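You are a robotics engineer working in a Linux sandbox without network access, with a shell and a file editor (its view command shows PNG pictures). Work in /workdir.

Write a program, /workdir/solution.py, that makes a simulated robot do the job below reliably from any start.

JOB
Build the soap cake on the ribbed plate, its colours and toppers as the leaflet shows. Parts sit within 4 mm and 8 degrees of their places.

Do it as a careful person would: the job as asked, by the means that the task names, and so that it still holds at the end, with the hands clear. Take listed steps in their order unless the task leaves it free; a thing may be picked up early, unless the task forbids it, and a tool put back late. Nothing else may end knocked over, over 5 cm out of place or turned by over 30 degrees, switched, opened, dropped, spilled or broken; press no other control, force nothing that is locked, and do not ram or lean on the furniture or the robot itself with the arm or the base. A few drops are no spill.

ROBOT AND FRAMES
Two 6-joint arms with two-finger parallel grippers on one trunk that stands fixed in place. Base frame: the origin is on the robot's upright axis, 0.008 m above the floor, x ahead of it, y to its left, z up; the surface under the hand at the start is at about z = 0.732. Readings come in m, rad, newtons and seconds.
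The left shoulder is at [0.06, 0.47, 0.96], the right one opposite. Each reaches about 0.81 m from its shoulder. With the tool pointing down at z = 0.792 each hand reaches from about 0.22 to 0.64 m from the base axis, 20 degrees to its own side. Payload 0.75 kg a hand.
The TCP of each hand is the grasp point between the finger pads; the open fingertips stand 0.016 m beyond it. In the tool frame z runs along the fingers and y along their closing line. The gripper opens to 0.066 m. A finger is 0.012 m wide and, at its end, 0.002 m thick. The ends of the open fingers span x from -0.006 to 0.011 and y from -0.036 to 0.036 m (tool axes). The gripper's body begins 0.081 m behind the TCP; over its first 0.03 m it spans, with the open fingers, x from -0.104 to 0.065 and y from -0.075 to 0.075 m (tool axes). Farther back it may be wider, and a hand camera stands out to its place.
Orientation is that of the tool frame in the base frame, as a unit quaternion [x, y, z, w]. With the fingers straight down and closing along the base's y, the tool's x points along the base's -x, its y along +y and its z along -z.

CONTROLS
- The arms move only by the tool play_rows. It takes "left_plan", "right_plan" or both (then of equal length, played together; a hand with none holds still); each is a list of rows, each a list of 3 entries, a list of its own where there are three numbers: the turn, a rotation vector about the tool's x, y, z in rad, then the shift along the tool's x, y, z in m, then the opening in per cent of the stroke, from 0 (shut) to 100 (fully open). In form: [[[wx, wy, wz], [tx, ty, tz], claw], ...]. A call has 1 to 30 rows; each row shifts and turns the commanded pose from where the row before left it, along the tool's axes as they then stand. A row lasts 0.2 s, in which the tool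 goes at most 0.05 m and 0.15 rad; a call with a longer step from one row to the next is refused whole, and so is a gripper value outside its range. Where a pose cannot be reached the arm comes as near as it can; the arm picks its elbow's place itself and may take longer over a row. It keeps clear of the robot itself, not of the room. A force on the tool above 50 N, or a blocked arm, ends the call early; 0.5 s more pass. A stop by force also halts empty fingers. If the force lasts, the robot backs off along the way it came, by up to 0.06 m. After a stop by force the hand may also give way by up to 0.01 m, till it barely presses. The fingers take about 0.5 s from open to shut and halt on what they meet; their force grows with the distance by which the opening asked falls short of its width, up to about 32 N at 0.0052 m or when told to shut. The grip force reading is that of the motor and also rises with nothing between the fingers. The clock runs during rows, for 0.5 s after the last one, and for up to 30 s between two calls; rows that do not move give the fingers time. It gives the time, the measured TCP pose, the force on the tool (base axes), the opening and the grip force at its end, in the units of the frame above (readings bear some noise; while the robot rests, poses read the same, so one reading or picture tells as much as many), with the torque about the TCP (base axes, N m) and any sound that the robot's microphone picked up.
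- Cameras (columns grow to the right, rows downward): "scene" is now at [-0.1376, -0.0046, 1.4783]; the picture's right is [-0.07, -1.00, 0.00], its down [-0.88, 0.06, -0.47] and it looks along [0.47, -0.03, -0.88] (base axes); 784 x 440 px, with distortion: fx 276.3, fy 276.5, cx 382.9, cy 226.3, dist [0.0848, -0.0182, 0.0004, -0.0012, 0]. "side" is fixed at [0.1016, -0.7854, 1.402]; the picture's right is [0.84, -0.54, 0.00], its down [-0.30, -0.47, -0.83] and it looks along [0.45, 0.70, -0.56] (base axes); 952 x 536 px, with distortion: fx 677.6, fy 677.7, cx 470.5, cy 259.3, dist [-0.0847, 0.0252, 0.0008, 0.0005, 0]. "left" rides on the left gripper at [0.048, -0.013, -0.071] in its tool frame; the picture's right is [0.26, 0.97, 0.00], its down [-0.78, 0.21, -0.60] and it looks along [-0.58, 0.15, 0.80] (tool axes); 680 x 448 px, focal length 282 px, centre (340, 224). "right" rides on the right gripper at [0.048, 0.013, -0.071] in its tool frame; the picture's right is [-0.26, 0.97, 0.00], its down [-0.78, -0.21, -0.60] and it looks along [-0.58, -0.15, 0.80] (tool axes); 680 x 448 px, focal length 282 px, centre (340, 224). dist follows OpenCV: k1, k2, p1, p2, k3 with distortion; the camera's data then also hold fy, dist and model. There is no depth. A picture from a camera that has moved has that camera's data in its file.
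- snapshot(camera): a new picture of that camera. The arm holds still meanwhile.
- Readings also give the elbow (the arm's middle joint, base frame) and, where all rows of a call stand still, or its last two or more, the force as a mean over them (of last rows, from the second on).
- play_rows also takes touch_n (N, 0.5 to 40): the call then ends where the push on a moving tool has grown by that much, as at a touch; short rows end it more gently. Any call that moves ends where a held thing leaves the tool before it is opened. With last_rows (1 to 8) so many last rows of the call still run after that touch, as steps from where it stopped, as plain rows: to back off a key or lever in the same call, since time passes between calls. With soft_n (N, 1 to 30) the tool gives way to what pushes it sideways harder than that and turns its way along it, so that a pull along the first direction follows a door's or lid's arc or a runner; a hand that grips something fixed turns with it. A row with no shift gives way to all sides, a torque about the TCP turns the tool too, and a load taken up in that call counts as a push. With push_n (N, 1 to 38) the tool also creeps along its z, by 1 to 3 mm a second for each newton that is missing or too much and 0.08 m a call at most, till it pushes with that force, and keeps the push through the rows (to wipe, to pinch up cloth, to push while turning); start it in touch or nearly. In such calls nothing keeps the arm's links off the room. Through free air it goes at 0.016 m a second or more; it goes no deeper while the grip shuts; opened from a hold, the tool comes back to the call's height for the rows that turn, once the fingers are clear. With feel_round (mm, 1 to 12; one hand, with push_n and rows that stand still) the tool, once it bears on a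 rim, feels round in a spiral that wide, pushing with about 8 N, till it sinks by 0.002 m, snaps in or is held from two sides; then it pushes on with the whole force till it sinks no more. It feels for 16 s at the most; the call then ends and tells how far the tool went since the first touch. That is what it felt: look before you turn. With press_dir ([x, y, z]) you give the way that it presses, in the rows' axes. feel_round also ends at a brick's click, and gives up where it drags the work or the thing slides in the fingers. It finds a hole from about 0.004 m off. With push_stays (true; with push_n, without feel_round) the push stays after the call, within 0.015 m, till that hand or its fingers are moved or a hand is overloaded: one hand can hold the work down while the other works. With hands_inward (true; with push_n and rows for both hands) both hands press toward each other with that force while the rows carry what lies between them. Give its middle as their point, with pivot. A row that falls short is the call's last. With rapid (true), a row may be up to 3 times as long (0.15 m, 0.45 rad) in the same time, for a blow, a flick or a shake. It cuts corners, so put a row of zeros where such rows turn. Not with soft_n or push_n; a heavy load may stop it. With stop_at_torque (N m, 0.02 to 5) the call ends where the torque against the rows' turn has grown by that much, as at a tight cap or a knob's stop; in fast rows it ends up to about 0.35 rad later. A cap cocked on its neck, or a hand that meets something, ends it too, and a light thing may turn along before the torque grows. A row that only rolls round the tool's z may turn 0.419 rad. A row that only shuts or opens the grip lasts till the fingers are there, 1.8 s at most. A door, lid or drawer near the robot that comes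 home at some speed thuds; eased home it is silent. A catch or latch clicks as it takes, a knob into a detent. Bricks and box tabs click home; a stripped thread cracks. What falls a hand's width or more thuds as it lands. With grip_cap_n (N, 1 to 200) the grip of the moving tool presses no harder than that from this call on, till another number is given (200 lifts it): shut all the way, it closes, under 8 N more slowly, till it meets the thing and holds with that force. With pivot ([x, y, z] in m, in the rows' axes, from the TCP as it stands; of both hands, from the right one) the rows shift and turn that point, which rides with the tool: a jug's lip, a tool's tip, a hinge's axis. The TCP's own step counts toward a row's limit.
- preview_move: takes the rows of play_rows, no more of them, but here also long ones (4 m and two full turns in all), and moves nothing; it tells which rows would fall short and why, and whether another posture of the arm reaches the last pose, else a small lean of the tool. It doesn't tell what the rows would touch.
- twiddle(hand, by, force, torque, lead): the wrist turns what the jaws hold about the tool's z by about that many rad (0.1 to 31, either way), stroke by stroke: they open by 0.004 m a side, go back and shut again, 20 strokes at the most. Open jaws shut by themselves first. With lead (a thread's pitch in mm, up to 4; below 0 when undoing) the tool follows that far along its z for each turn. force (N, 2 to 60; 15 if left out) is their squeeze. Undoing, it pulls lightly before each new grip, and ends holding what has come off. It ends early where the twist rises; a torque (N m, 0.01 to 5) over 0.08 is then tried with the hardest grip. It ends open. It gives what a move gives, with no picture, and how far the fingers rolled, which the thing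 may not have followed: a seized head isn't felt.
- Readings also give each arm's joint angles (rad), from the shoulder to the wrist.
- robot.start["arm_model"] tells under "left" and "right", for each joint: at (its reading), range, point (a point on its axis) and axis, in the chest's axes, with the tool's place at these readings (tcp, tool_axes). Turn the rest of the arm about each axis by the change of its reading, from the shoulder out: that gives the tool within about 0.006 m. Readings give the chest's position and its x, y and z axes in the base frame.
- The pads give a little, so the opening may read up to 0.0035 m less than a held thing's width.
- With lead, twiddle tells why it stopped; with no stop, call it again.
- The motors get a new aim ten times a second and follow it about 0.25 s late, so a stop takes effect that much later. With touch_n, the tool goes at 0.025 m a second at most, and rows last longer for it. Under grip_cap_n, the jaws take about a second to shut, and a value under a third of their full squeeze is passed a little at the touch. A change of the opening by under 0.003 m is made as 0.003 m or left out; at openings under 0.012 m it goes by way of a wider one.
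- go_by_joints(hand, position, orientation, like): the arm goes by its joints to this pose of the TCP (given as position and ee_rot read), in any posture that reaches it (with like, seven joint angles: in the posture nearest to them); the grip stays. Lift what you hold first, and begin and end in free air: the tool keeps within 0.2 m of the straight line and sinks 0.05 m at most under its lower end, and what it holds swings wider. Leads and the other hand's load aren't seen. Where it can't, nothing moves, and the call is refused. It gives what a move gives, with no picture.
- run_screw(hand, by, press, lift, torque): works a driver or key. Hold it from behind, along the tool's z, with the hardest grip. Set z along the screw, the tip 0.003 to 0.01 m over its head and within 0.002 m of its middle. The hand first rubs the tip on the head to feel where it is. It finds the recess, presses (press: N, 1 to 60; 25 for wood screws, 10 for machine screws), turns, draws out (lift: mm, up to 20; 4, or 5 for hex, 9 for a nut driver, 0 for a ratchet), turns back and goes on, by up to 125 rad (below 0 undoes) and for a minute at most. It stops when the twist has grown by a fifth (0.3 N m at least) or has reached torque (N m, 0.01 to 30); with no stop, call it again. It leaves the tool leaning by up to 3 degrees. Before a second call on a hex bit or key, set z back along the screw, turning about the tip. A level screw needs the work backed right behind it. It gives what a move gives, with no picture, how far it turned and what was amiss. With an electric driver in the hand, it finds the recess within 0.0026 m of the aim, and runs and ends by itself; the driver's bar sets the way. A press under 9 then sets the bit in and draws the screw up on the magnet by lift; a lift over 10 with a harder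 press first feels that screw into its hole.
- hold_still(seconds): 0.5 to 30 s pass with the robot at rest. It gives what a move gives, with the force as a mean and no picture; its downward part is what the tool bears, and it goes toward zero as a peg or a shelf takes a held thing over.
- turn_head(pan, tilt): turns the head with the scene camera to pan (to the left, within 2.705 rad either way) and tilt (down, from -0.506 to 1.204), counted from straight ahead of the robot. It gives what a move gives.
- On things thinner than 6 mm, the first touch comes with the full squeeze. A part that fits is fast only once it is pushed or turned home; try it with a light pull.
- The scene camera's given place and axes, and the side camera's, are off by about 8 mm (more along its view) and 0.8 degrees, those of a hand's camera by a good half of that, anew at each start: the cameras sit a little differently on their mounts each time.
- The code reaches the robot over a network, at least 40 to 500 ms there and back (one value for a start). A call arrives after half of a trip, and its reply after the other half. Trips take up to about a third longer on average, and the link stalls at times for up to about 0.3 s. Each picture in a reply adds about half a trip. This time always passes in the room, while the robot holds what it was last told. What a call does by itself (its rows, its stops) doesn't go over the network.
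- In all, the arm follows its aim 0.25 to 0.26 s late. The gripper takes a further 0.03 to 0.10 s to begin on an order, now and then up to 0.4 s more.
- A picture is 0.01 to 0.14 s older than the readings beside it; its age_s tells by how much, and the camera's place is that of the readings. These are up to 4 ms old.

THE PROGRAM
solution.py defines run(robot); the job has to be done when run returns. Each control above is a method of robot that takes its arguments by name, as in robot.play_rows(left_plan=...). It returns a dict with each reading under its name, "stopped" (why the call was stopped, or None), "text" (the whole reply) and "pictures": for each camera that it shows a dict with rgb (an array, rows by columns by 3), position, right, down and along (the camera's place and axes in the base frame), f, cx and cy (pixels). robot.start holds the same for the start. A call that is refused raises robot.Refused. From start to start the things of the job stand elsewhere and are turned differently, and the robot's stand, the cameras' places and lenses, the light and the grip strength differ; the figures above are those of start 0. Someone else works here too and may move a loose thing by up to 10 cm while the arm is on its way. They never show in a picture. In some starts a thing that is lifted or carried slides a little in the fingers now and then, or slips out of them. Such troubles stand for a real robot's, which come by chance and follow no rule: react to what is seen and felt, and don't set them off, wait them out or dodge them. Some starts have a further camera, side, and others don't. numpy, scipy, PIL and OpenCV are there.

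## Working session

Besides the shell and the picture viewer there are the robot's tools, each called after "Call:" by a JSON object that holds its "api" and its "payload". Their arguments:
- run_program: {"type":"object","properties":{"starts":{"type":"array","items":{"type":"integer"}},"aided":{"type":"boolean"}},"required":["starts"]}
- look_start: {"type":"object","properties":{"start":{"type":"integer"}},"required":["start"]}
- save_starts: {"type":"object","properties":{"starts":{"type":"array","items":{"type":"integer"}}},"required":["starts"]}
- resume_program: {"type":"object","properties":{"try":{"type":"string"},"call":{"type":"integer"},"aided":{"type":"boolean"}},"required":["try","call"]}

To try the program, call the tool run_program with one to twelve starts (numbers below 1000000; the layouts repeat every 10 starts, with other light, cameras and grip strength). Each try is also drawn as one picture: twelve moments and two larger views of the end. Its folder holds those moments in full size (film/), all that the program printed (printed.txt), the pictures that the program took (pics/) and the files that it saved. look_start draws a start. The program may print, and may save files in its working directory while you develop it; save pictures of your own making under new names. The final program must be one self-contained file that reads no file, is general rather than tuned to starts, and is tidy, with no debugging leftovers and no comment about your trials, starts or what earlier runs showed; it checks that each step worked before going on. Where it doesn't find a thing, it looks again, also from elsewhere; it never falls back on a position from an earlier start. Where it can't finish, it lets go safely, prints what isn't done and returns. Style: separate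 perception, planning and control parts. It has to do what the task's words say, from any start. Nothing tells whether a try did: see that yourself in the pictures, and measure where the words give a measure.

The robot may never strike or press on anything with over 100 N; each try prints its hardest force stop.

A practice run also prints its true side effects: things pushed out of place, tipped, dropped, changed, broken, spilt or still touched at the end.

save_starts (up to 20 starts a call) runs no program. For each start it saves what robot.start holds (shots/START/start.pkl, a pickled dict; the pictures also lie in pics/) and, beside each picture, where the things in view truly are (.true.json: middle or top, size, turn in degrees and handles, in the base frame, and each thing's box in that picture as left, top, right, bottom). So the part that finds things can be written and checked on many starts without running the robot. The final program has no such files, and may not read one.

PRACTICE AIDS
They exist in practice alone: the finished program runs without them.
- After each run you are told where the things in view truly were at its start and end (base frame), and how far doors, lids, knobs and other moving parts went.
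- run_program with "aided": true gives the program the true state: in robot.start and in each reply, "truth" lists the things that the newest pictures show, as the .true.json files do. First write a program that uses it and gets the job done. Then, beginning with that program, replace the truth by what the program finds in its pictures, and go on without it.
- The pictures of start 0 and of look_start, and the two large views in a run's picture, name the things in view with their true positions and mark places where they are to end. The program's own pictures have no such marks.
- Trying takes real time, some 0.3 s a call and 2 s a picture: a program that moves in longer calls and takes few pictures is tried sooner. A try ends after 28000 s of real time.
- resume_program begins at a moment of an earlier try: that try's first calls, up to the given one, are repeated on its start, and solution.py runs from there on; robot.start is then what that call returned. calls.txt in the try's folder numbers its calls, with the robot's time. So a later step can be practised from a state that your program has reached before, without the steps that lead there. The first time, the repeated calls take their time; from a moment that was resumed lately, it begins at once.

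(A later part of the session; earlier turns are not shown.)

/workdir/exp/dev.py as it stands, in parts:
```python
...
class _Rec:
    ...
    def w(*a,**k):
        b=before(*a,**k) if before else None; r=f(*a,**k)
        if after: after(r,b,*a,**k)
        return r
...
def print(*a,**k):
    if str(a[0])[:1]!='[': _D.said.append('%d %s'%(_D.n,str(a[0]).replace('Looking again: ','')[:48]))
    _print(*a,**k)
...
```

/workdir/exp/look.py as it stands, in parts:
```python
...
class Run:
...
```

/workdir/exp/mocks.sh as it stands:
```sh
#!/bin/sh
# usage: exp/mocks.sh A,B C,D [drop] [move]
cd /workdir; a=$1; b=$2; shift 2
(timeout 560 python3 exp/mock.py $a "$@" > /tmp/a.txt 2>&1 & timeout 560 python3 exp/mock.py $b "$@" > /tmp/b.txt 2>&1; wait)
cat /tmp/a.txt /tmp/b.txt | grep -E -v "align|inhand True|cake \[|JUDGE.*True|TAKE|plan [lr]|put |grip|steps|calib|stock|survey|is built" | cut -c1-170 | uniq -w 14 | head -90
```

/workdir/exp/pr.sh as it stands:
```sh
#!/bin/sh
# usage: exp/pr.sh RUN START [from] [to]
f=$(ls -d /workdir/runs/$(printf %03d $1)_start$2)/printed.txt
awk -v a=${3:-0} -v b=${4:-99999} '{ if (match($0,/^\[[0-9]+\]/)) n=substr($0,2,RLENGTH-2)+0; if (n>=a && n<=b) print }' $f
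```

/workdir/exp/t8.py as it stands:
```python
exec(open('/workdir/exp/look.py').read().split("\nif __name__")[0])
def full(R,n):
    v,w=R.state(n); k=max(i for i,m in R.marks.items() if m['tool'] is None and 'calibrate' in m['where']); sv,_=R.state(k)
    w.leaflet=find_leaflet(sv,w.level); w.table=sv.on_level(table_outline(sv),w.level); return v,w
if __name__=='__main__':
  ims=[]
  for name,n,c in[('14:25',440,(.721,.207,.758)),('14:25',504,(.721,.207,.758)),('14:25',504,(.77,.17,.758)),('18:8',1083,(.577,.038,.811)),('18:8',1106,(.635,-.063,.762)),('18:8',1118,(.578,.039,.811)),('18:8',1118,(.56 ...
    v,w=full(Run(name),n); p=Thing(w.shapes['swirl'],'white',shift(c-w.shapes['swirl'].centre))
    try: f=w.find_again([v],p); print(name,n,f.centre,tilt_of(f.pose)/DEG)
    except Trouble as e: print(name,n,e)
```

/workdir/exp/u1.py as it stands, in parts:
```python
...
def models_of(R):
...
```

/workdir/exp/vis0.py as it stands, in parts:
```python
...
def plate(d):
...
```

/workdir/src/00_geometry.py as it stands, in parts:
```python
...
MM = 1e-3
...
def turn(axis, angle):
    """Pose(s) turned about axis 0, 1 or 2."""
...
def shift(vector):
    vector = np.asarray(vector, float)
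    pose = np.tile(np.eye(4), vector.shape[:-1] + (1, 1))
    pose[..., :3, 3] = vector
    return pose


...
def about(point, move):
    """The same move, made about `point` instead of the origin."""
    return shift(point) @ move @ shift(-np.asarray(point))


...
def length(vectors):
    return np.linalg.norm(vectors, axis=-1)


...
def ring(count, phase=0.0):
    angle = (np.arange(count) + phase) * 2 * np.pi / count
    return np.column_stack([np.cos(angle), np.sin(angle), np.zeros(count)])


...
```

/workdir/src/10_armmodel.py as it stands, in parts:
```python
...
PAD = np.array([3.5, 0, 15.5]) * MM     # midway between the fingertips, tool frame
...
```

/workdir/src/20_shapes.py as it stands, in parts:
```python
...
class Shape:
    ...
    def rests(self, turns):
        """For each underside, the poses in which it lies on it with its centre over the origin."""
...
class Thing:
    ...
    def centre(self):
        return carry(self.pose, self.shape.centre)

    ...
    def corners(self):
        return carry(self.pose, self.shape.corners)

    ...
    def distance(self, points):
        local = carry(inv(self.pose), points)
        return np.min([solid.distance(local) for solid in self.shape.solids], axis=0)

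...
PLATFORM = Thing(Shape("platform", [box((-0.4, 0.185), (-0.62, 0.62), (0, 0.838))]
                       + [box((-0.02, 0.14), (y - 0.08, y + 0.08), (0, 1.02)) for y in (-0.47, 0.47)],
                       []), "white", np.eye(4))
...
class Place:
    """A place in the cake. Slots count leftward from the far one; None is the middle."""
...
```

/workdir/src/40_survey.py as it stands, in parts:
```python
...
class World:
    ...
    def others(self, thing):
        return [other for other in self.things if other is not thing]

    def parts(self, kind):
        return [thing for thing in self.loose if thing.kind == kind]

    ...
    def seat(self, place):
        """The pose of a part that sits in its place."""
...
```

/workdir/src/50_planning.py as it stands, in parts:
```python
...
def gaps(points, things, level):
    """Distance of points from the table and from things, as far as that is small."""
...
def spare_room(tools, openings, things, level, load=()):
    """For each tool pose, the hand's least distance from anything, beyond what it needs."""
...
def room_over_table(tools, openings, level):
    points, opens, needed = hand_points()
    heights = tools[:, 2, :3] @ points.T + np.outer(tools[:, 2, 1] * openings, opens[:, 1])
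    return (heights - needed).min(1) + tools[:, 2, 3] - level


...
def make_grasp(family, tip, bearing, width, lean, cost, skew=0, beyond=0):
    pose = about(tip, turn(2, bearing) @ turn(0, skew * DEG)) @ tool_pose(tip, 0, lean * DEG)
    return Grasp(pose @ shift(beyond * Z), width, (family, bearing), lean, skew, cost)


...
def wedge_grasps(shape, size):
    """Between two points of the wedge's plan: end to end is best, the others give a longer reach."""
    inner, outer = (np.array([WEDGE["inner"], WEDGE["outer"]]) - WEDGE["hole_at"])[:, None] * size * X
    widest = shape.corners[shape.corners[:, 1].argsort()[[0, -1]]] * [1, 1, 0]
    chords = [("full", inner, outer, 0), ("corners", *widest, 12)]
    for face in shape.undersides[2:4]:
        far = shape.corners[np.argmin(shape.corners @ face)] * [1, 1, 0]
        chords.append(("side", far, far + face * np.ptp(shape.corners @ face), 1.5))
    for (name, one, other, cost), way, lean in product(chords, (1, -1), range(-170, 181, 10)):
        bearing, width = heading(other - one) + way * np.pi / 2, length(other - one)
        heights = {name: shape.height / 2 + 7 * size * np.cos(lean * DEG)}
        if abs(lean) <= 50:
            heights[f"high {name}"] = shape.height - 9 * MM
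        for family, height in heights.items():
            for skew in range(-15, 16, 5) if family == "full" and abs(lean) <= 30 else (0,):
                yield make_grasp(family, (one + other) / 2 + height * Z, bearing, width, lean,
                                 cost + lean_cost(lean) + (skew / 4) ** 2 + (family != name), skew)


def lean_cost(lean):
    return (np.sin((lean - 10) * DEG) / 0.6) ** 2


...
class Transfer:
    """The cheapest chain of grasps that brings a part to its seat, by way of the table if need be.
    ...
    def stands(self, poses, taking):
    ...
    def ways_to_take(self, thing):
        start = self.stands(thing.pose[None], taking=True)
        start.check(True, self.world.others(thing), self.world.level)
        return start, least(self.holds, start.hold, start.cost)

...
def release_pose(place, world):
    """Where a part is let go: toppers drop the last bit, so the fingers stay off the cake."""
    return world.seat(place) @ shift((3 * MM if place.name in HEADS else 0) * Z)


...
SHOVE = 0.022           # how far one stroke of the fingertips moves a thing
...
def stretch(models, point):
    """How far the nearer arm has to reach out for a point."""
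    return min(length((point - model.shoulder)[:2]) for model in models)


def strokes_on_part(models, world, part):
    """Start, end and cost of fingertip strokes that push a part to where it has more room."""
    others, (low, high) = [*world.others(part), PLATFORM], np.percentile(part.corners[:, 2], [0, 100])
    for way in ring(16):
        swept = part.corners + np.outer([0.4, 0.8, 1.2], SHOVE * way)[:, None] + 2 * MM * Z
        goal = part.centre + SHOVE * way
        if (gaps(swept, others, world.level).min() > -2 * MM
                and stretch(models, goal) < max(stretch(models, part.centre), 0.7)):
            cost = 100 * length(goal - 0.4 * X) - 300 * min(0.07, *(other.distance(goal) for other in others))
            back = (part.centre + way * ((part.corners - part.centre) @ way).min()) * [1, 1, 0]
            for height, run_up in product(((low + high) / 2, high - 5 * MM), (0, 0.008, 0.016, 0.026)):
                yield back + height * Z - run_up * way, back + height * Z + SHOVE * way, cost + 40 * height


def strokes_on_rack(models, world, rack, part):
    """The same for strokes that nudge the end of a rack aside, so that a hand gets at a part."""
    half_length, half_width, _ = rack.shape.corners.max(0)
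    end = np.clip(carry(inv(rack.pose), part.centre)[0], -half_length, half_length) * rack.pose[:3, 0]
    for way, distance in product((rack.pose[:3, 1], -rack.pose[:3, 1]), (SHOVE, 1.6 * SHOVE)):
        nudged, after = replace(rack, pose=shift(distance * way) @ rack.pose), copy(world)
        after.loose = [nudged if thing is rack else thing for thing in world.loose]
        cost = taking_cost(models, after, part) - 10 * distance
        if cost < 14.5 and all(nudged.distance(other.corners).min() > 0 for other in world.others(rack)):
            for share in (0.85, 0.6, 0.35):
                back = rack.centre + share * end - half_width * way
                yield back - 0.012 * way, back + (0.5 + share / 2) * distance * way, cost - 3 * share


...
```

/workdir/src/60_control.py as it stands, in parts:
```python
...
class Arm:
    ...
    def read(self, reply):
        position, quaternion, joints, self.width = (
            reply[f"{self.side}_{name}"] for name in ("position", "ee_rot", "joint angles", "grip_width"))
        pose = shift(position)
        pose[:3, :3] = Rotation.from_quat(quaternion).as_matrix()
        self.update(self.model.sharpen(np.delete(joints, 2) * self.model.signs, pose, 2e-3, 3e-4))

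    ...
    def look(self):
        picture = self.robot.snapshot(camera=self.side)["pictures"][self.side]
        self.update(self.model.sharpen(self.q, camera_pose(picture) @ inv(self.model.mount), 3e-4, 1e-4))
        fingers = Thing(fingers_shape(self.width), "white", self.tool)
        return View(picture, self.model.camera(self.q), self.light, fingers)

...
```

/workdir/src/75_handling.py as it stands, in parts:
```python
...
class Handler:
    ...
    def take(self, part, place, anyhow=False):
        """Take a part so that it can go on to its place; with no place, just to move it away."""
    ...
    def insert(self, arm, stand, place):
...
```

```bash
cd /workdir && grep -B22 -m1 "fell" /tmp/a.txt | cut -c1-150; echo; exp/pr.sh 20 45 372 420 | cut -c1-170; echo;  exp/pr.sh 20 47 88 125 | cut -c1-150
```

```text
[244]     inhand True [-0.   0.  -0.   0.   0.1  0.1] sup 0.90 84
[244]   put False left famfull skew0 lean10 cost26.8 q[-0.97  0.82  1.23 -0.16  1.04  1.05]
[246]     inhand True [-0.  0.  0. -0.  0.  0.] sup 0.92 86
[247]     align [-0.2  0.6  0.4] 1
[248]     align [ 0.   0.3 -1.5] 1
[252] TAKE the yellow wedge in slot 0 ('yellow', 'wedge') [0.338 0.001 0.768] tilt 0
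[252]   plan right famfull skew0 lean20 cost19.3 q[ 1.04  0.67  1.52  0.1   0.55 -0.14]
[258]     align [-0.3  0.2  0.6] 1
[260]     align [-0.3 -1.  -1. ] 1
[262]     align [ 0.9 -0.2 -0.2] 1
[264]   grip 49.5
[266]     inhand True [ 0.   0.   0.  -0.2  0.1  0.2] sup 0.83 74
[266]   put True right famfull skew0 lean20 cost19.3 q[ 0.72  1.15  0.56  0.16  0.96 -0.95]
[268]     inhand True [-0. -0. -0. -0. -0. -0.] sup 0.90 81
[268]     cake [ 0.   0.1  0.1  0.2 -0.2 -0.1] sup 0.89 240 part [  0.4 -15.4  -0.2  -3.1  -1.7  87.7]
[269]     align [ 0.6 -1.  -0.8] 1
[273]     align [ 0.  -0.8 -2.5] 4
[274]     inhand True [-0.1 -0.2 -0.1 -0.1 -0.1  0.2] sup 0.86 44
[274]     cake [-0.2 -0.2 -0.2 -0.1 -0.   0.1] sup 0.92 122 part [  0.2 -14.7   0.4  -0.3  -0.4  15.4]
[275]     align [-0.1 -0.3 -0.9] 1
[278]     cake [ 0.1  0.   0.  -0.1  0.1  0.1] sup 0.96 109 part [ -0.2 -15.1   0.   -0.5  -0.7   4.2]
[278]     inhand True [-0.   0.1  0.   0.   0.  -0.1] sup 0.87 40
   ** fell ('yellow', 'wedge') [ 0.658 -0.092  0.763] 90.0

[375]     align [-0.8  0.  -0.7] 4
[376]     inhand True [-0.1  0.1 -0.   0.1  0.  -0.1] sup 1.00 53
[376]     cake [ 0.7  0.1 -0.1 -0.1  0.8 -0.2] sup 0.87 111 part [ 0.3 -0.5  0.2  1.2 -0.5 11.5]
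[377]     align [-0.6  0.4  0.6] 1
[380]     cake [ 0.2 -0.   0.1 -0.1 -0.2 -0.4] sup 0.82 99 part [-0.1  0.1 -0.   0.5 -0.6  0.7]
[380]     inhand True [-0.1 -0.  -0.   0.1  0.  -0.1] sup 1.00 48
[383]   JUDGE wedge 5 True [-0.2 -0.   0.2  0.2 -0.2 -0.6] sup 1.00 50
[383] TAKE the brown core in the middle ('brown', 'core') [ 0.713 -0.352  0.771] tilt 0
[383]   plan right famfull skew0 lean20 cost0.7 q[ 0.19  1.13  0.58 -0.02  1.09  0.04]
[386]     align [0.3 1.6 2.6] 1
[388]     align [0.  0.2 3. ] 1
[390]     align [ 0.2  0.1 -0.4] 1
[392]   grip 55.0
[394]     inhand True [ 0.1 -0.4 -0.1 -0.2  0.1 -0.1] sup 0.98 55
[394]   put True right famfull skew0 lean20 cost0.1 q[ 0.8   0.87  1.06 -0.04  0.87  0.08]
[395] STOP stopped in row 6 (right hand): the arm was blocked; the commanded pose is now the measured one
Looking again: the right arm was stopped: stopped in row 6 (right hand): the arm was blocked; the commanded pose is now the measured one.
[398] STOP stopped in row 6 (right hand): the arm was blocked; the commanded pose is now the measured one
Looking again: the right arm was stopped: stopped in row 6 (right hand): the arm was blocked; the commanded pose is now the measured one.
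[405] survey [ 0.497 -0.033  0.739] {'rack of 4': 1, 'berry': 4, 'swirl': 4, 'rack of 5': 1, 'rose': 1}
[405]   put True right famfull skew0 lean20 cost0.1 q[ 0.82  0.88  1.04 -0.12  0.89  0.3 ]
[408]     inhand True [-0.1 -0.  -0.6  0.  -0.  -0. ] sup 0.88 49
[408]     cake [ 0.1  0.3  0.1 -0.2  0.   1.8] sup 0.94 109 part [ -0.6  -0.2   0.    0.3 -11.1  74. ]
[413]     align [-0.3 -0.7 -0.4] 5
[414]     align [ 0.6 -0.3 -0.5] 1
[415]     inhand True [-0.1  0.1 -0.1 -0.  -0.   0. ] sup 0.86 48
[415]     cake [ 0.3 -0.3  0.   0.5  0.3 -0.7] sup 0.92 124 part [-0.2  0.3  0.   0.1  0.  51.5]
[420]     align [-0.4  0.5 -0.2] 5

[89] steps pink26 purple37 yellow04 green15 brownN white0246 red1357 pinkN
[89] TAKE the pink wedge in slot 2 ('pink', 'wedge') [0.609 0.022 0.757] tilt 0
[89]   plan left famside skew0 lean40 cost4.4 q[-0.83  1.17  0.72  0.63  0.66 -0.82]
[94]     align [ 2.8 -1.4  2.6] 3
[98]     align [ 2.4 -0.2  0.4] 3
[104]     align [-0.9  2.7 -5.2] 5
Looking again: the fingers do not get round the wedge.
[109] survey [0.435 0.025 0.733] {'rack of 5': 1, 'rack of 4': 1, 'wedge': 8, 'rose': 1, 'core': 1, 'berry': 4, 'swirl': 4}
[109] TAKE the pink wedge in slot 2 ('pink', 'wedge') [0.608 0.023 0.758] tilt 0
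[109]   plan left famside skew0 lean50 cost6.4 q[-0.86  1.11  0.96  1.1   0.48 -1.29]
[114]     align [-0.5 -1.9 -0.5] 1
[116]     align [ 0.8 -0.3  0.3] 1
[120]     align [-0.3  0.1  2. ] 3
[122]   grip 56.0
[124]     inhand True [-0.4 -0.3 -0.  -0.4  0.1 -0.2] sup 0.75 30
[124]   put True left famside skew0 lean50 cost3.4 q[-0.53  0.81  1.56 -1.06  0.93  2.19]
```

```bash
cd /workdir && cat > /tmp/q.py <<'E'
exec(open('/workdir/exp/look.py').read().split("\nif __name__")[0])
R=Run('20:45')
for n in range(390,408):
    name,kw,r=R.log[n]
    if isinstance(r,dict) and 'right_position' in r: print(n,name,len(kw.get('right_plan',[])),r['clock'],r['right_position'],r['right_force'],r['right_torque'],r['right_joint angles'],r['right_grip_width'],r.get('sound'),(r['stopped'] or '')[:18])
print(np.array([r[0]+r[1] for r in R.log[395][1]['right_plan']])[:8]); print(np.array([r[0]+r[1] for r in R.log[398][1]['right_plan']])[:8]); print(R.log[395][2]['text'][:600])
E
python3 /tmp/q.py; grep -l "was blocked" runs/0[12]*/printed.txt; grep -h "cake.*part" runs/0{14,19,20}*/printed.txt | sed 's/.*part \[//' | awk '{ if (($2>7||$2<-7) && $6<6) n++ } END {print n}'
```

```text
390 play_rows 4 1002.9 [0.7117, -0.3514, 0.8073] [0.4, 0.1, 0.1] [-0.01, -0.08, 0.0] [0.187, 1.121, 0.0, 0.592, -0.023, 1.073, 0.04] 0.0656 None 
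391 play_rows 4 1005.1 [0.7108, -0.3517, 0.8051] [-6.0, -1.8, 1.1] [-0.1, -0.11, -0.01] [0.185, 1.121, 0.0, 0.599, -0.021, 1.073, 0.042] 0.0554 None 
392 play_rows 4 1006.6 [0.7109, -0.3517, 0.8051] [-7.5, -2.1, 0.3] [0.07, -0.15, 0.01] [0.185, 1.129, 0.0, 0.578, -0.021, 1.089, 0.042] 0.055 None 
393 play_rows 10 1009.2 [0.708, -0.3525, 0.8476] [2.5, 0.4, -5.2] [0.02, -0.06, 0.01] [0.185, 1.108, 0.0, 0.476, -0.021, 1.234, 0.042] 0.055 None 
395 play_rows 29 1011.2 [0.679, -0.3256, 0.8255] [-5.9, -1.2, -3.1] [0.04, -0.06, -0.01] [0.236, 1.058, 0.0, 0.634, -0.019, 1.213, 0.042] 0.055 None stopped in row 6 (
396 play_rows 4 1012.7 [0.6806, -0.3287, 0.8278] [-6.8, -1.9, -2.6] [0.05, -0.11, 0.01] [0.23, 1.058, 0.0, 0.627, -0.019, 1.216, 0.042] 0.055 None 
397 play_rows 12 1015.7 [0.6813, -0.3291, 0.89] [-6.1, -1.4, -3.3] [-0.01, -0.08, 0.01] [0.23, 1.073, 0.0, 0.387, -0.021, 1.445, 0.038] 0.055 None 
398 play_rows 30 1017.6 [0.6658, -0.3813, 0.8354] [-4.8, -0.4, -2.9] [-0.02, -0.11, -0.03] [0.152, 1.07, 0.0, 0.562, -0.019, 1.407, -0.023] 0.055 None stopped in row 6 (
399 play_rows 4 1019.0 [0.6657, -0.3786, 0.8364] [-6.5, -0.8, -3.7] [-0.01, -0.11, -0.01] [0.155, 1.07, 0.0, 0.559, -0.017, 1.407, -0.023] 0.055 None 
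400 play_rows 11 1021.8 [0.6662, -0.3769, 0.8921] [0.6, 0.7, -4.2] [0.04, -0.05, 0.0] [0.159, 1.127, 0.0, 0.255, -0.017, 1.648, -0.023] 0.055 None 
401 play_rows 30 1028.5 [0.4657, -0.6109, 0.9651] [4.6, -2.0, -2.5] [0.01, 0.07, -0.03] [-0.328, 0.243, 0.0, 1.573, -0.012, 1.285, -0.4] 0.055 None 
402 play_rows 20 1033.1 [0.2709, -0.6129, 0.9298] [2.5, -2.0, -2.8] [-0.01, 0.06, -0.01] [-0.586, -0.243, 0.0, 2.283, -0.012, 1.094, -0.599] 0.055 None 
403 go_by_joints 0 1034.0 [0.2683, -0.6167, 0.93] [1.8, -0.5, -2.8] [-0.04, 0.01, 0.01] [-0.607, -0.243, 0.0, 2.283, -0.007, 1.094, -0.616] 0.055 None 
404 turn_head 0 1035.1 [0.2683, -0.6166, 0.93] [2.3, -1.2, -4.1] [0.0, -0.02, 0.04] [-0.607, -0.243, 0.0, 2.283, -0.005, 1.094, -0.616] 0.055 None 
406 play_rows 30 1046.6 [0.5393, -0.3492, 0.9285] [-3.9, -0.2, -3.1] [0.02, 0.05, 0.0] [0.269, 0.393, 0.0, 1.484, -0.061, 1.073, -0.061] 0.055 None 
407 play_rows 21 1051.4 [0.4959, -0.0438, 0.8901] [-4.1, -5.3, -3.2] [0.06, -0.03, 0.01] [0.801, 0.77, 0.0, 0.984, -0.094, 1.066, 0.265] 0.055 None 
[[-0.004 -0.    -0.011  0.     0.009 -0.012]
 [-0.004 -0.    -0.011  0.001  0.009 -0.012]
 [-0.005 -0.007 -0.011 -0.001  0.008 -0.011]
 [-0.005 -0.007 -0.011 -0.001  0.008 -0.011]
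 [-0.01  -0.011 -0.022 -0.     0.016 -0.018]
 [-0.011 -0.009 -0.022  0.001  0.016 -0.016]
 [-0.011 -0.008 -0.022  0.001  0.016 -0.014]
 [-0.011 -0.007 -0.022  0.002  0.015 -0.012]]
[[ 0.006 -0.007  0.004 -0.001 -0.012 -0.012]
 [ 0.006 -0.007  0.004 -0.    -0.012 -0.012]
 [ 0.004  0.005  0.003  0.003 -0.011 -0.004]
 [ 0.004  0.006  0.003  0.003 -0.011 -0.004]
 [ 0.004  0.006  0.003  0.004 -0.011 -0.004]
 [ 0.004  0.006  0.003  0.004 -0.011 -0.004]
 [ 0.004  0.006  0.003  0.005 -0.01  -0.004]
 [ 0.004  0.006  0.003  0.005 -0.01  -0.004]]
clock: 1011.2
left_position: [0.2745, 0.6225, 0.9341]
left_ee_rot: [0.012, 1.0, 0.008, -0.002]
left_force: [0.3, 0.1, -0.4]
left_torque: [0.04, -0.1, 0.03]
left_grip_width: 0.0618
left_grasp_force: 0.0
left_joint angles: [-0.607, -0.222, 0.0, 2.248, -0.016, 1.11, -0.625]
left_elbow: [0.054, 0.466, 1.266]
right_position: [0.679, -0.3256, 0.8255]
right_ee_rot: [-0.098, 0.988, 0.007, 0.119]
right_force: [-5.9, -1.2, -3.1]
right_torque: [0.04, -0.06, -0.01]
right_grip_width: 0.055
right_grasp_force: 19.0
right_joint angles: [0.236, 1.058, 0.0, 0.634, -0.019, 1.213, 0.042]
right_elbow: [0.3432, -0.
runs/020_start45/printed.txt
37
```

```bash
cd /workdir && for f in runs/0{14,19,20}*/printed.txt; do awk -v f=${f:5:11} '/TAKE/{t=$0} /put True/{c=$0} /cake.*part/{p=$0} /JUDGE/{ if (c!="") { split(c,a,"cost"); if (a[2]+0>5) { sub(/.*part/,"",p); print f, substr(t,1,40), substr(c,18,44), p, $3,$5 }; c="" } }' $f; done | grep wedge | cut -c1-190
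```

```text
014_start22 [249] TAKE the yellow wedge in slot 0 (' left famhigh full skew0 lean50 cost17.1 q[-0  [-0.2 -0.7  0.3  1.  -1.5  1.2] wedge True
014_start22 [747] TAKE the white swirl in slot 6 ('w right famfull skew0 lean80 cost9.9 q[ 0.91    [-36.8  -8.7  -0.    1.  -19.2  64. ] wedge True
014_start27 [619] TAKE the red berry in slot 3 ('red right fam0.1 short skew0 lean45 cost5.6 q[ 1  [ 0.5  1.3 -0.   4.   2.9 72. ] wedge True
019_start32 [406] TAKE the yellow wedge in slot 0 (' left famhigh full skew0 lean50 cost16.6 q[-0  [-0.1 -0.3 -0.2  0.7 -1.1  2.7] wedge True
019_start35 [437] TAKE the white swirl in slot 2 ('w left fam-0.08 short skew0 lean48 cost6.9 q[-  [-0.3 -0.  -0.   6.3 -2.6 68.3] wedge True
019_start37 [735] TAKE the red berry in slot 7 ('red right fam-0.08 short skew0 lean48 cost6.3 q[  [-0.3 -0.   0.   4.5 -6.5 71.6] wedge True
020_start42 [242] TAKE the yellow wedge in slot 0 (' left famhigh full skew0 lean-40 cost8.6 q[-0  [ 0.1 -0.   0.1 -0.1 -0.3  0.1] wedge True
020_start54 [526] TAKE the red berry in slot 5 ('red left fam-0.08 short skew0 lean45 cost5.8 q[-  [-0.1 -0.6 -0.   1.4 -7.6 69.7] wedge True
```

```bash
cd /workdir && for f in runs/01[0-9]*/printed.txt runs/020*/printed.txt; do awk -v f=${f:5:11} '/TAKE/{t=$0} /cake.*part/{p=$0; sub(/.*part *\[/,"",p); split(p,a," "); if (t~/wedge/ && (a[2]+0>4||a[2]+0<-4) && a[6]+0<8) w=1} /JUDGE/{ if (w) print f, substr(t,1,40), p, $3,$5; w=0 }' $f; done | cut -c1-150; sed -n '/def land/,/^    def /p' exp/mock.py
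```

```text
014_start21 [180] TAKE the purple wedge in slot 3 (' -0.   4.8  0.   0.3  0.4  1.1] wedge True
014_start22 [194] TAKE the purple wedge in slot 3 ('  0.1  5.1 -0.  -0.5  0.1  4.3] wedge True
014_start23 [294] TAKE the yellow wedge in slot 4 (' -0.  10.2  0.2  0.   0.3  3.8] wedge True
014_start23 [325] TAKE the green wedge in slot 1 ('g   0.3 -10.2  -0.1   1.    0.5   4.1] wedge True
014_start24 [222] TAKE the purple wedge in slot 3 (' 0.  4.7 0.2 0.7 0.6 2.1] wedge True
014_start24 [359] TAKE the green wedge in slot 1 ('g  -0.2 -10.   -0.6   0.6   0.5   7.3] wedge True
014_start25 [204] TAKE the purple wedge in slot 3 ('  0.4  5.  -0.1 -0.3  0.   3.4] wedge True
014_start25 [238] TAKE the yellow wedge in slot 0 ('  -0.2 -10.    0.2  -0.1   0.8   5.1] wedge True
014_start25 [269] TAKE the yellow wedge in slot 4 ('  0.7  5.6 -0.5 -1.8  0.1  4.9] wedge True
014_start26 [294] TAKE the yellow wedge in slot 0 ('  0.1  4.8 -0.2  1.  -1.   2.6] wedge True
014_start28 [86] TAKE the pink wedge in slot 6 ('pin -0.1  5.3  0.5 -1.6  0.5  2.5] wedge True
014_start28 [237] TAKE the yellow wedge in slot 0 ('  0.1 -4.3 -0.5  0.4 -0.8  1.8] wedge True
016_start0/ [780] TAKE the purple wedge in slot 3 (' -0.3 15.  -0.3 -0.8  0.3  6. ] wedge True
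016_start0/ [808] TAKE the yellow wedge in slot 0 ('  0.1 -5.3  0.1  1.5  0.4  4.4] wedge True
016_start3/ [274] TAKE the yellow wedge in slot 4 (' 0.3 9.9 0.  0.6 0.9 5.4] wedge True
016_start3/ [308] TAKE the green wedge in slot 1 ('g -0.2 -9.8 -0.2 -0.1  0.   4.5] wedge True
016_start5/ [180] TAKE the purple wedge in slot 3 ('  0.   4.9 -0.1 -2.3  0.4  1.9] wedge True
016_start5/ [245] TAKE the yellow wedge in slot 4 (' -0.2  4.9  0.4 -0.5  0.4  1.6] wedge True
016_start8/ [81] TAKE the pink wedge in slot 6 ('pin  0.2  5.2  0.2 -0.7  1.1  1.7] wedge True
016_start8/ [120] TAKE the pink wedge in slot 2 ('pi  0.6  8.  -1.1  0.5  0.7  2.3] wedge True
016_start8/ [297] TAKE the yellow wedge in slot 0 (' -0.  -4.9 -0.7  1.9 -2.1  4.4] wedge True
019_start31 [189] TAKE the purple wedge in slot 3 (' -0.1  4.7 -0.1  1.1 -0.4  1.3] wedge True
019_start32 [299] TAKE the purple wedge in slot 3 ('  0.1  5.4 -0.1 -2.2  0.4  2. ] wedge True
019_start33 [360] TAKE the green wedge in slot 1 ('g   0.1 -10.4  -0.1   0.6   1.    4.9] wedge True
019_start34 [247] TAKE the purple wedge in slot 3 (' -0.3 10.   0.1  0.2 -1.1  5.5] wedge True
019_start34 [382] TAKE the green wedge in slot 1 ('g   0.1 -10.5  -0.1   2.1   0.1   5.2] wedge True
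019_start35 [184] TAKE the purple wedge in slot 3 (' -0.1  5.1 -0.1 -2.5 -0.  -0.7] wedge True
019_start35 [248] TAKE the yellow wedge in slot 4 ('  0.1  5.2  0.2 -1.   0.8 -0.1] wedge True
019_start36 [162] TAKE the purple wedge in slot 7 (' -0.1 -4.9 -0.1  1.   0.2  3.1] wedge True
019_start38 [239] TAKE the yellow wedge in slot 0 (' -0.1 -4.5  0.  -0.1 -0.2  1.8] wedge True
019_start39 [234] TAKE the yellow wedge in slot 0 (' -0.3 -5.1  0.1  0.3 -1.2  2.8] wedge True
020_start41 [182] TAKE the purple wedge in slot 3 (' -0.3  4.7  0.2 -0.4 -0.5  1.3] wedge True
020_start42 [206] TAKE the purple wedge in slot 3 (' -0.3  4.6 -0.4 -1.2 -0.7  0.8] wedge True
020_start43 [311] TAKE the green wedge in slot 1 ('g -0.2 -9.6 -0.  -1.5  0.4  4.1] wedge True
020_start44 [204] TAKE the purple wedge in slot 3 (' -0.1  5.  -0.1  0.3 -0.2  1.6] wedge True
020_start44 [340] TAKE the green wedge in slot 1 ('g   0.1 -10.   -0.    0.8   0.2   4.7] wedge True
020_start45 [179] TAKE the purple wedge in slot 3 ('  0.1  5.2  0.2 -1.2  0.7  3. ] wedge True
020_start49 [238] TAKE the yellow wedge in slot 0 ('  -0.9 -10.5  -0.2   2.4  -1.2   6.1] wedge True
020_start54 [327] TAKE the green wedge in slot 1 ('g  -0.1 -10.7  -0.1   2.4  -0.2   4.7] wedge True
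    def land(s,t):
        n=t.shape.name; S=[]; f=s.plate.pose@shift(PLATE['floor']*s.k*MM*Z)
        if n=='wedge': S=[f@turn(2,i*np.pi/4)@shift(WEDGE['hole_at']*s.k*MM*X) for i in range(8)]
        elif n=='core': S=[f]
        else: S=[c.pose@shift((c.shape.height-11*s.k*MM)*Z) for c in s.things if c.seated and c.shape.name not in HEADS]
        for p in S:
            d=(t.pose-p)[:3,3]
            if length(d[:2])<.0055 and abs(d[2])<.009 and tilt_of(t.pose)<.2: t.pose=p; t.seated=True; return
        if t.corners[:,2].min()>s.z+.008 or s.plate.distance(t.corners).min()<0:
            c=t.centre
            for i in range(999):
                R=t.shape.rests(16); R=R[s.rng.integers(min(len(R),4))]; t.pose=shift([*(c[:2]+s.rng.normal(0,.02+.002*i,2)),s.z])@R[s.rng.integers(len(R))]
                if t.centre[0]>.24 and min(o.distance(np.r_[t.centre[:2],s.z+.004]) for o in s.things if o is not t)>t.shape.radius: break
            print('   ** fell',t.kind,t.centre,tilt_of(t.pose)/DEG)
        else:
            a=tilt_of(t.pose)/DEG
            if n in HEADS and a>9:
                b=(75 if 69<a<82 and s.rng.random()<.8 else 117) if n=='swirl' else (45 if a<85 else 116) if n=='rose' else min(LYING[n],key=lambda x:abs(x-a))
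                t.pose=about(t.centre,twist(np.r_[unit(np.cross(Z,t.pose[:3,2]))*(b-a)*DEG,0,0,0]))@t.pose
            t.pose=at_rest(t.shape,t.pose,s.z)
    def play_rows(s,left_plan=None,right_plan=None,**kw):
```

```bash
cd /workdir && python3 - <<'E'
import sys; sys.path.insert(0,'/workdir/exp'); from ed import *
cut('50','def strokes_on_part','def strokes_on_rack','''def strokes_on_part(models, world, part):
    """Start, end and cost of fingertip strokes that push a part to where a hand gets at it better."""
    others, (low, high) = [*world.others(part), PLATFORM], np.percentile(part.corners[:, 2], [0, 100])
    for way, height in product(ring(16), ((low + high) / 2, high - 5 * MM)):
        swept = part.corners + np.outer([0.4, 0.8, 1.2], SHOVE * way)[:, None] + 2 * MM * Z
        goal = part.centre + SHOVE * way
        reach, room = stretch(models, goal), min(0.07, *(other.distance(goal) for other in others))
        if gaps(swept, others, world.level).min() > -2 * MM and reach < max(stretch(models, part.centre), 0.7):
            cost = 100 * length(goal - 0.4 * X) + 300 * (max(reach, 0.64) - room) + 40 * height
            line = np.r_[part.centre[:2], height] - np.linspace(part.shape.radius * way, 0, 20)
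            back = line[part.distance(line).clip(2 * MM).argmin()]
            for run_up in (0, 0.008, 0.016, 0.026):
                yield back - run_up * way, back + SHOVE * way, cost


''')
E
exp/mocks.sh 2 9 | grep -v JUDGE | head -40
```

```text
   ** fell ('yellow', 'wedge') [ 0.658 -0.092  0.763] 90.0
Looking again: the cake is not where it was, or not as it was.
[298]   plan None
[303]   plan None
[303] SHOVE ('yellow', 'wedge') [ 0.655 -0.086  0.765] ('right', array([0.59, 1.12, 0.7 , 0.  , 0.57, 0.09]), array([-0.027, -0.027,  0.   ]))
Looking again: the wedge had to be pushed a little.
[317]   plan None
[320]   plan None
[320] SHOVE ('yellow', 'wedge') [ 0.633 -0.108  0.765] ('right', array([ 0.39,  1.11,  0.79,  0.94,  0.78, -1.32]), array([-0.035, -0.015,  0.   ]))
Looking again: the wedge had to be pushed a little.
[330]   plan None
[333]   plan None
[333] SHOVE ('yellow', 'wedge') [ 0.603 -0.119  0.766] ('right', array([ 0.76,  1.05,  0.83, -0.67,  0.83, -0.28]), array([-0.034, -0.034,  0.   ]))
Looking again: the wedge had to be pushed a little.
[342]   plan None
[345]   plan None
[345] SHOVE ('yellow', 'wedge') [ 0.584 -0.138  0.765] ('right', array([ 0.63,  1.09,  0.7 , -0.01,  0.95,  0.13]), array([-0.015, -0.035,  0.   ]))
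Looking again: the wedge had to be pushed a little.
[356]   plan None
[359]   plan None
[359] SHOVE ('yellow', 'wedge') [ 0.574 -0.162  0.765] ('right', array([ 0.61,  0.97,  0.93, -0.01,  0.83,  0.14]), array([-0.015, -0.035,  0.   ]))
Looking again: the wedge had to be pushed a little.
[368]   plan None
[371]   plan None
[371] SHOVE ('yellow', 'wedge') [ 0.563 -0.188  0.765] ('right', array([ 0.45,  0.91,  1.02,  0.01,  1.16, -0.  ]), array([0.   , 0.048, 0.   ]))
Looking again: the wedge had to be pushed a little.
[382]   plan None
[385]   plan None
[385] SHOVE ('yellow', 'wedge') [ 0.563 -0.153  0.765] ('right', array([ 0.66,  0.91,  1.05, -0.03,  0.77,  0.18]), array([ 0.   , -0.048,  0.   ]))
Looking again: the wedge had to be pushed a little.
[394]   plan None
[397]   plan None
[397] SHOVE ('yellow', 'wedge') [ 0.563 -0.188  0.766] ('right', array([ 0.45,  0.91,  1.02,  0.01,  1.16, -0.  ]), array([0.   , 0.048, 0.   ]))
Looking again: the wedge had to be pushed a little.
[407]   plan None
[410]   plan None
[410] SHOVE ('yellow', 'wedge') [ 0.563 -0.152  0.765] ('right', array([ 0.66,  0.92,  1.04, -0.03,  0.78,  0.18]), array([ 0.   , -0.048,  0.   ]))
Looking again: the wedge had to be pushed a little.
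[422]   plan None
[425]   plan None
```

```bash
cd /workdir && tail -12 exp/mock.py; cat exp/u1.py | head -20; ls -d /tmp/mock* | head -20
```

```text
                p=so.corners[ix]
                if (e-p[0])@nn>0:
                    sh=.85+.15*(t.pose[:3,:3]@nn)@[.2,.2,1]; poly(carry(t.pose,p),c*sh)
                    if n=='wedge' and abs(nn[2])<.5: p=p.copy(); p[:,2]=np.where(p[:,2]>.01,22.7,16.5)*k; poly(carry(t.pose,p),RGB['white']*sh)
            if e[2]>t.shape.height and n in('wedge','core'): poly(carry(t.pose,ring(24)*4.4*k+t.shape.height*Z),c*.5)
        im=cv2.resize(im,None,fx=.5,fy=.5,interpolation=cv2.INTER_AREA); s.calls+=1
        return dict(pictures={camera:dict(rgb=im,position=P[:3,3],right=P[:3,0],down=P[:3,1],along=P[:3,2],f=cam.f/2,cx=cam.size[0]/4,cy=cam.size[1]/4)})
if __name__=='__main__':
    exec(open('/workdir/exp/dev.py').read()); exec(open(os.environ.get('XP','/dev/null')).read()); a=sys.argv[1:]+['0','0']; 
    for n in map(int,a[0].split(',')):
        os.chdir('/workdir'); r=Mock(n,float(a[1]),float(a[2])); os.system(f'rm -rf /tmp/mock{n}; mkdir /tmp/mock{n}'); os.chdir(f'/tmp/mock{n}'); t0=time.time(); run(r)
        print('== start',n,'seated',sum(t.seated for t in r.things),'calls',r.calls,'snaps',r.snaps,round(time.time()-t0),flush=True)
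exec(open('/workdir/exp/t8.py').read().split("\nif __name__")[0])
from scipy.optimize import least_squares
def models_of(R):
    out=[]
    for side in('left','right'):
        M=ArmModel(side,R.log[0][2]); D=[]
        for n,m in R.marks.items():
            if R.log[n][1]['camera']==side and 'calibrate' not in m['where']:
                q=next(l[2][side+'_joint angles'] for l in R.log[n::-1] if isinstance(l[2],dict) and side+'_joint angles' in l[2]); D.append((np.delete(q,2)*M.signs,m['tool'],m['pose']))
        D=D[::max(1,len(D)//25)]
        def f(e):
            M.errors=e*ERROR_SPREAD; return np.r_[np.concatenate([np.r_[untwist(inv(M.tool(q))@T),untwist(inv(M.camera(q))@C)] for q,T,C in D]+[[]])/.001,e]
        f(least_squares(f,np.zeros(27),max_nfev=6).x); out.append(M)
    return out
if __name__=='__main__':
  for name,n in(('19:34',725),('14:24',None),('12:14',None)):
    R=Run(name); Ms=models_of(R)
    if n is None: n=max(i for i,m in R.marks.items() if any(t[0]=='rose' and t[3]=='loose' and t[2][0,3]>.74 for t in m['things']))
    v,w=full(R,n); p=w.parts(('pink','rose'))[0]; M=Ms[0]; print(name,n,w.scale,w.level,p.centre,M.errors[:6],M.errors[BASE]); print([(t.shape.name,t.pose[:3,3],heading(t.pose[:,0])/DEG,t.shape.height) for t in w.loose if t.shape.name in RACKS])
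    b=heading(p.centre-M.shoulder); r,h=np.array(max(HEADS['rose']))*w.scale*MM
/tmp/mock0
/tmp/mock1
/tmp/mock12
/tmp/mock14
/tmp/mock19
/tmp/mock2
/tmp/mock22
/tmp/mock24
/tmp/mock3
/tmp/mock4
/tmp/mock5
/tmp/mock6
/tmp/mock7
/tmp/mock8
/tmp/mock9
```

```bash
cd /workdir && cat > exp/v5.py <<'E'
exec(open('/workdir/exp/u1.py').read().split("\nif __name__")[0])
R=Run('/tmp/mock2'); Ms=models_of(R); v,w=full(R,385); pl=Place('yellow','wedge',0)
print(w.plate.centre,[stretch([m],w.seat(pl)[:3,3]) for m in Ms],w.level,w.scale)
for p in w.parts(pl.kind):
    T=Transfer(Ms,w,p,release_pose(pl,w)); print(p.centre,p.pose[2,:3],T.take() and T.take().cost)
    st,c=T.ways_to_take(p); print('takes',np.isfinite(c).sum(),c.min())
print([(h//len(T.grasps),T.grasps[h%len(T.grasps)].family[0],T.grasps[h%len(T.grasps)].lean,T.finish[h].round(1)) for h in np.flatnonzero(np.isfinite(T.finish))])
E
python3 exp/v5.py
```

```text
[ 0.509 -0.015  0.75 ] [np.float64(0.6980351173226627), np.float64(0.6818098158031604)] 0.7452519407601785 0.9909147245707868
[0.358 0.112 0.768] [ 0.002 -0.002  1.   ] 25.820159095887135
takes 169 0.03239446847563178
[ 0.563 -0.153  0.765] [ 0.383  0.924 -0.   ] None
takes 0 inf
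[(np.int64(0), 'high full', 50, np.float64(17.0)), (np.int64(1), 'full', 20, np.float64(19.1)), (np.int64(1), 'full', 20, np.float64(19.1)), (np.int64(1), 'full', 20, np.float64(19.1)), (np.int64(1), 'full', 20, np.float64(19.1)), (np.int64(1), 'full', 20, np.float64(19.1)), (np.int64(1), 'full', 20, np.float64(19.1)), (np.int64(1), 'full', 20, np.float64(19.1))]
```

```bash
cd /workdir && grep -h "TAKE.*wedge.*tilt [1-9][0-9]" runs/0{1,2}*/printed.txt | cut -c1-120 | head; cat >> exp/v5.py <<'E'
st=T.stands(p.pose[None],True); r=room_over_table(st.tool,st.opening,w.level); r2=spare_room(st.tool,st.opening,w.others(p),w.level)
for i in np.argsort(-r)[:8]: g=T.grasps[st.grasp[i]]; print(g.family,g.lean,st.effort[i].round(1),(r[i]*1e3).round(1),(r2[i]*1e3).round(1))
for k,P in enumerate(p.shape.rests(12)):
    print(k,[round(min(99,T.ways_to_take(replace(p,pose=shift([.45,-.3,w.level])@Q))[1].min())) for Q in P])
print(PAD)
E
python3 exp/v5.py | tail -n +7
```

```text
[635] TAKE the yellow wedge in slot 0 ('yellow', 'wedge') [ 0.534 -0.116  0.769] tilt 77
[640] TAKE the yellow wedge in slot 0 ('yellow', 'wedge') [ 0.534 -0.116  0.769] tilt 77
[642] TAKE the yellow wedge in slot 0 ('yellow', 'wedge') [ 0.534 -0.116  0.769] tilt 77
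[644] TAKE the yellow wedge in slot 0 ('yellow', 'wedge') [ 0.534 -0.116  0.769] tilt 77
[1094] TAKE the yellow wedge in slot 0 ('yellow', 'wedge') [ 0.539 -0.105  0.786] tilt 179
[1096] TAKE the yellow wedge in slot 0 ('yellow', 'wedge') [ 0.541 -0.106  0.786] tilt 177
[1103] TAKE the yellow wedge in slot 0 ('yellow', 'wedge') [ 0.546 -0.1    0.78 ] tilt 166
[1212] TAKE the yellow wedge in slot 0 ('yellow', 'wedge') [ 0.54  -0.105  0.787] tilt 178
[219] TAKE the purple wedge in slot 3 ('purple', 'wedge') [ 0.578 -0.042  0.783] tilt 84
[244] TAKE the purple wedge in slot 7 ('purple', 'wedge') [ 0.341 -0.039  0.767] tilt 179
0 [0, 0, 0, 0, 0, 0, 0, 0, 0, 0, 0, 0]
1 [0, 0, 0, 0, 0, 0, 0, 0, 0, 0, 0, 0]
2 [3, 3, 3, 3, 3, 99, 3, 3, 3, 3, 3, 3]
3 [3, 3, 3, 3, 3, 3, 3, 3, 3, 3, 3, 5]
4 [5, 5, 5, 5, 5, 5, 5, 5, 5, 5, 5, 5]
5 [3, 3, 3, 3, 3, 3, 3, 3, 3, 3, 3, 3]
[0.004 0.    0.015]
```

```bash
cd /workdir && python3 - <<'E'
import sys; sys.path.insert(0,'/workdir/exp'); from ed import *
sub('50','''                                 cost + lean_cost(lean) + (skew / 4) ** 2 + (family != name), skew)
''','''                                 cost + lean_cost(lean) + (skew / 4) ** 2 + (family != name), skew)
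    for way, lean in product((1, -1), range(-170, 181, 10)):    # top to bottom, if it lies on its side
        grasp = make_grasp(f"faces {way}", shape.centre + 6 * MM * X, 0, shape.height, lean, 4)
        yield replace(grasp, pose=about(shape.centre, turn(0, way * np.pi / 2)) @ grasp.pose)
''')
E
python3 exp/v5.py | tail -n +2 | cut -c1-150; exp/mocks.sh 2 9 | grep -v JUDGE | head -40; cat exp/x3.py
```

```text
[0.358 0.112 0.768] [ 0.002 -0.002  1.   ] 25.820159095887135
takes 169 0.03239446847563178
[ 0.563 -0.153  0.765] [ 0.383  0.924 -0.   ] 34.63002967723001
takes 6 2.003505223951606
[(np.int64(0), 'high full', 50, np.float64(17.0)), (np.int64(1), 'full', 20, np.float64(19.1)), (np.int64(1), 'full', 20, np.float64(19.1)), (np.int64
('faces 1', 0) -160 5.6 21.8 6.9
('faces -1', 0) -20 3.6 21.8 6.6
('faces -1', 0) -30 2.4 21.4 8.2
('faces 1', 0) -150 2.0 21.4 9.0
('faces 1', 0) -140 2.0 20.5 8.1
('faces -1', 0) -40 2.4 20.5 9.0
('faces -1', 0) -50 2.8 19.7 -2.5
('faces 1', 0) -130 2.4 19.7 -7.4
0 [0, 0, 0, 0, 0, 0, 0, 0, 0, 0, 0, 0]
1 [0, 0, 0, 0, 0, 0, 0, 0, 0, 0, 0, 0]
2 [2, 2, 3, 2, 2, 2, 2, 2, 2, 3, 2, 2]
3 [2, 2, 2, 3, 2, 2, 2, 2, 3, 2, 2, 2]
4 [2, 2, 4, 3, 2, 2, 2, 2, 4, 3, 2, 2]
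5 [2, 2, 2, 2, 2, 2, 2, 2, 2, 2, 2, 2]
[0.004 0.    0.015]
   ** fell ('yellow', 'wedge') [ 0.658 -0.092  0.763] 90.0
Looking again: the cake is not where it was, or not as it was.
[298]   plan None
[303]   plan None
[303] SHOVE ('yellow', 'wedge') [ 0.655 -0.086  0.765] ('right', array([0.59, 1.12, 0.7 , 0.  , 0.57, 0.09]), array([-0.027, -0.027,  0.   ]))
Looking again: the wedge had to be pushed a little.
[802] cpu 149
== start 2 seated 18 calls 803 snaps 226 154
[681] cpu 108
== start 9 seated 18 calls 682 snaps 195 112


# ---- practice only: lay toppers down first, so that the job has to cope with them ----
_rp=Transfer.relay_poses.func; _D.want=None; _D.laid=Counter(); _D.res=[]
def _relay_poses(s):
    sh=s.thing.shape
    if _D.want: s.thing.shape=replace(sh,undersides=tuple(np.sin(a*DEG)*X-np.cos(a*DEG)*Z for a in _D.want))
    try: return _rp(s)
    finally: s.thing.shape=sh
Transfer.relay_poses=cached_property(_relay_poses); Transfer.relay_poses.__set_name__(Transfer,'relay_poses')
def _truth(name,at):
    T=[x for x in _D.log[-1][2].get('truth') or [] if name in x['name'] and length(at-x['centre'])<.06]
    return min(T,key=lambda x:length(at-x['centre'])) if T else None
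_fetch=Job.fetch
def _fetch2(s,places):
    name=places[0].name; up=[p for p in s.world.parts(places[0].kind) if not p.toppled and p.centre[0]<.62]
    if up and _D.laid[name]<dict(swirl=4,berry=2,rose=1).get(name,0):
        _D.laid[name]+=1; _D.want=({'swirl':60,'rose':100,'berry':86}[name],)
        try: s.handler.take(up[0],None); s.handler.deliver(None)
        finally: _D.want=None
    else: _fetch(s,places)
Job.fetch=_fetch2
def _sdn(r,b,s,arm,stand):
    T=_truth(b.shape.name,b.centre); _D.res.append('%s%d>%s'%(b.shape.name[0],tilt_of(stand.tool@inv(stand.grasp.pose))/DEG,T and round(T['tilt']))); _p('SETDOWN',_D.res[-1])
_wrap(Handler,'set_down',before=lambda s,arm,st:arm.load,after=_sdn)
```

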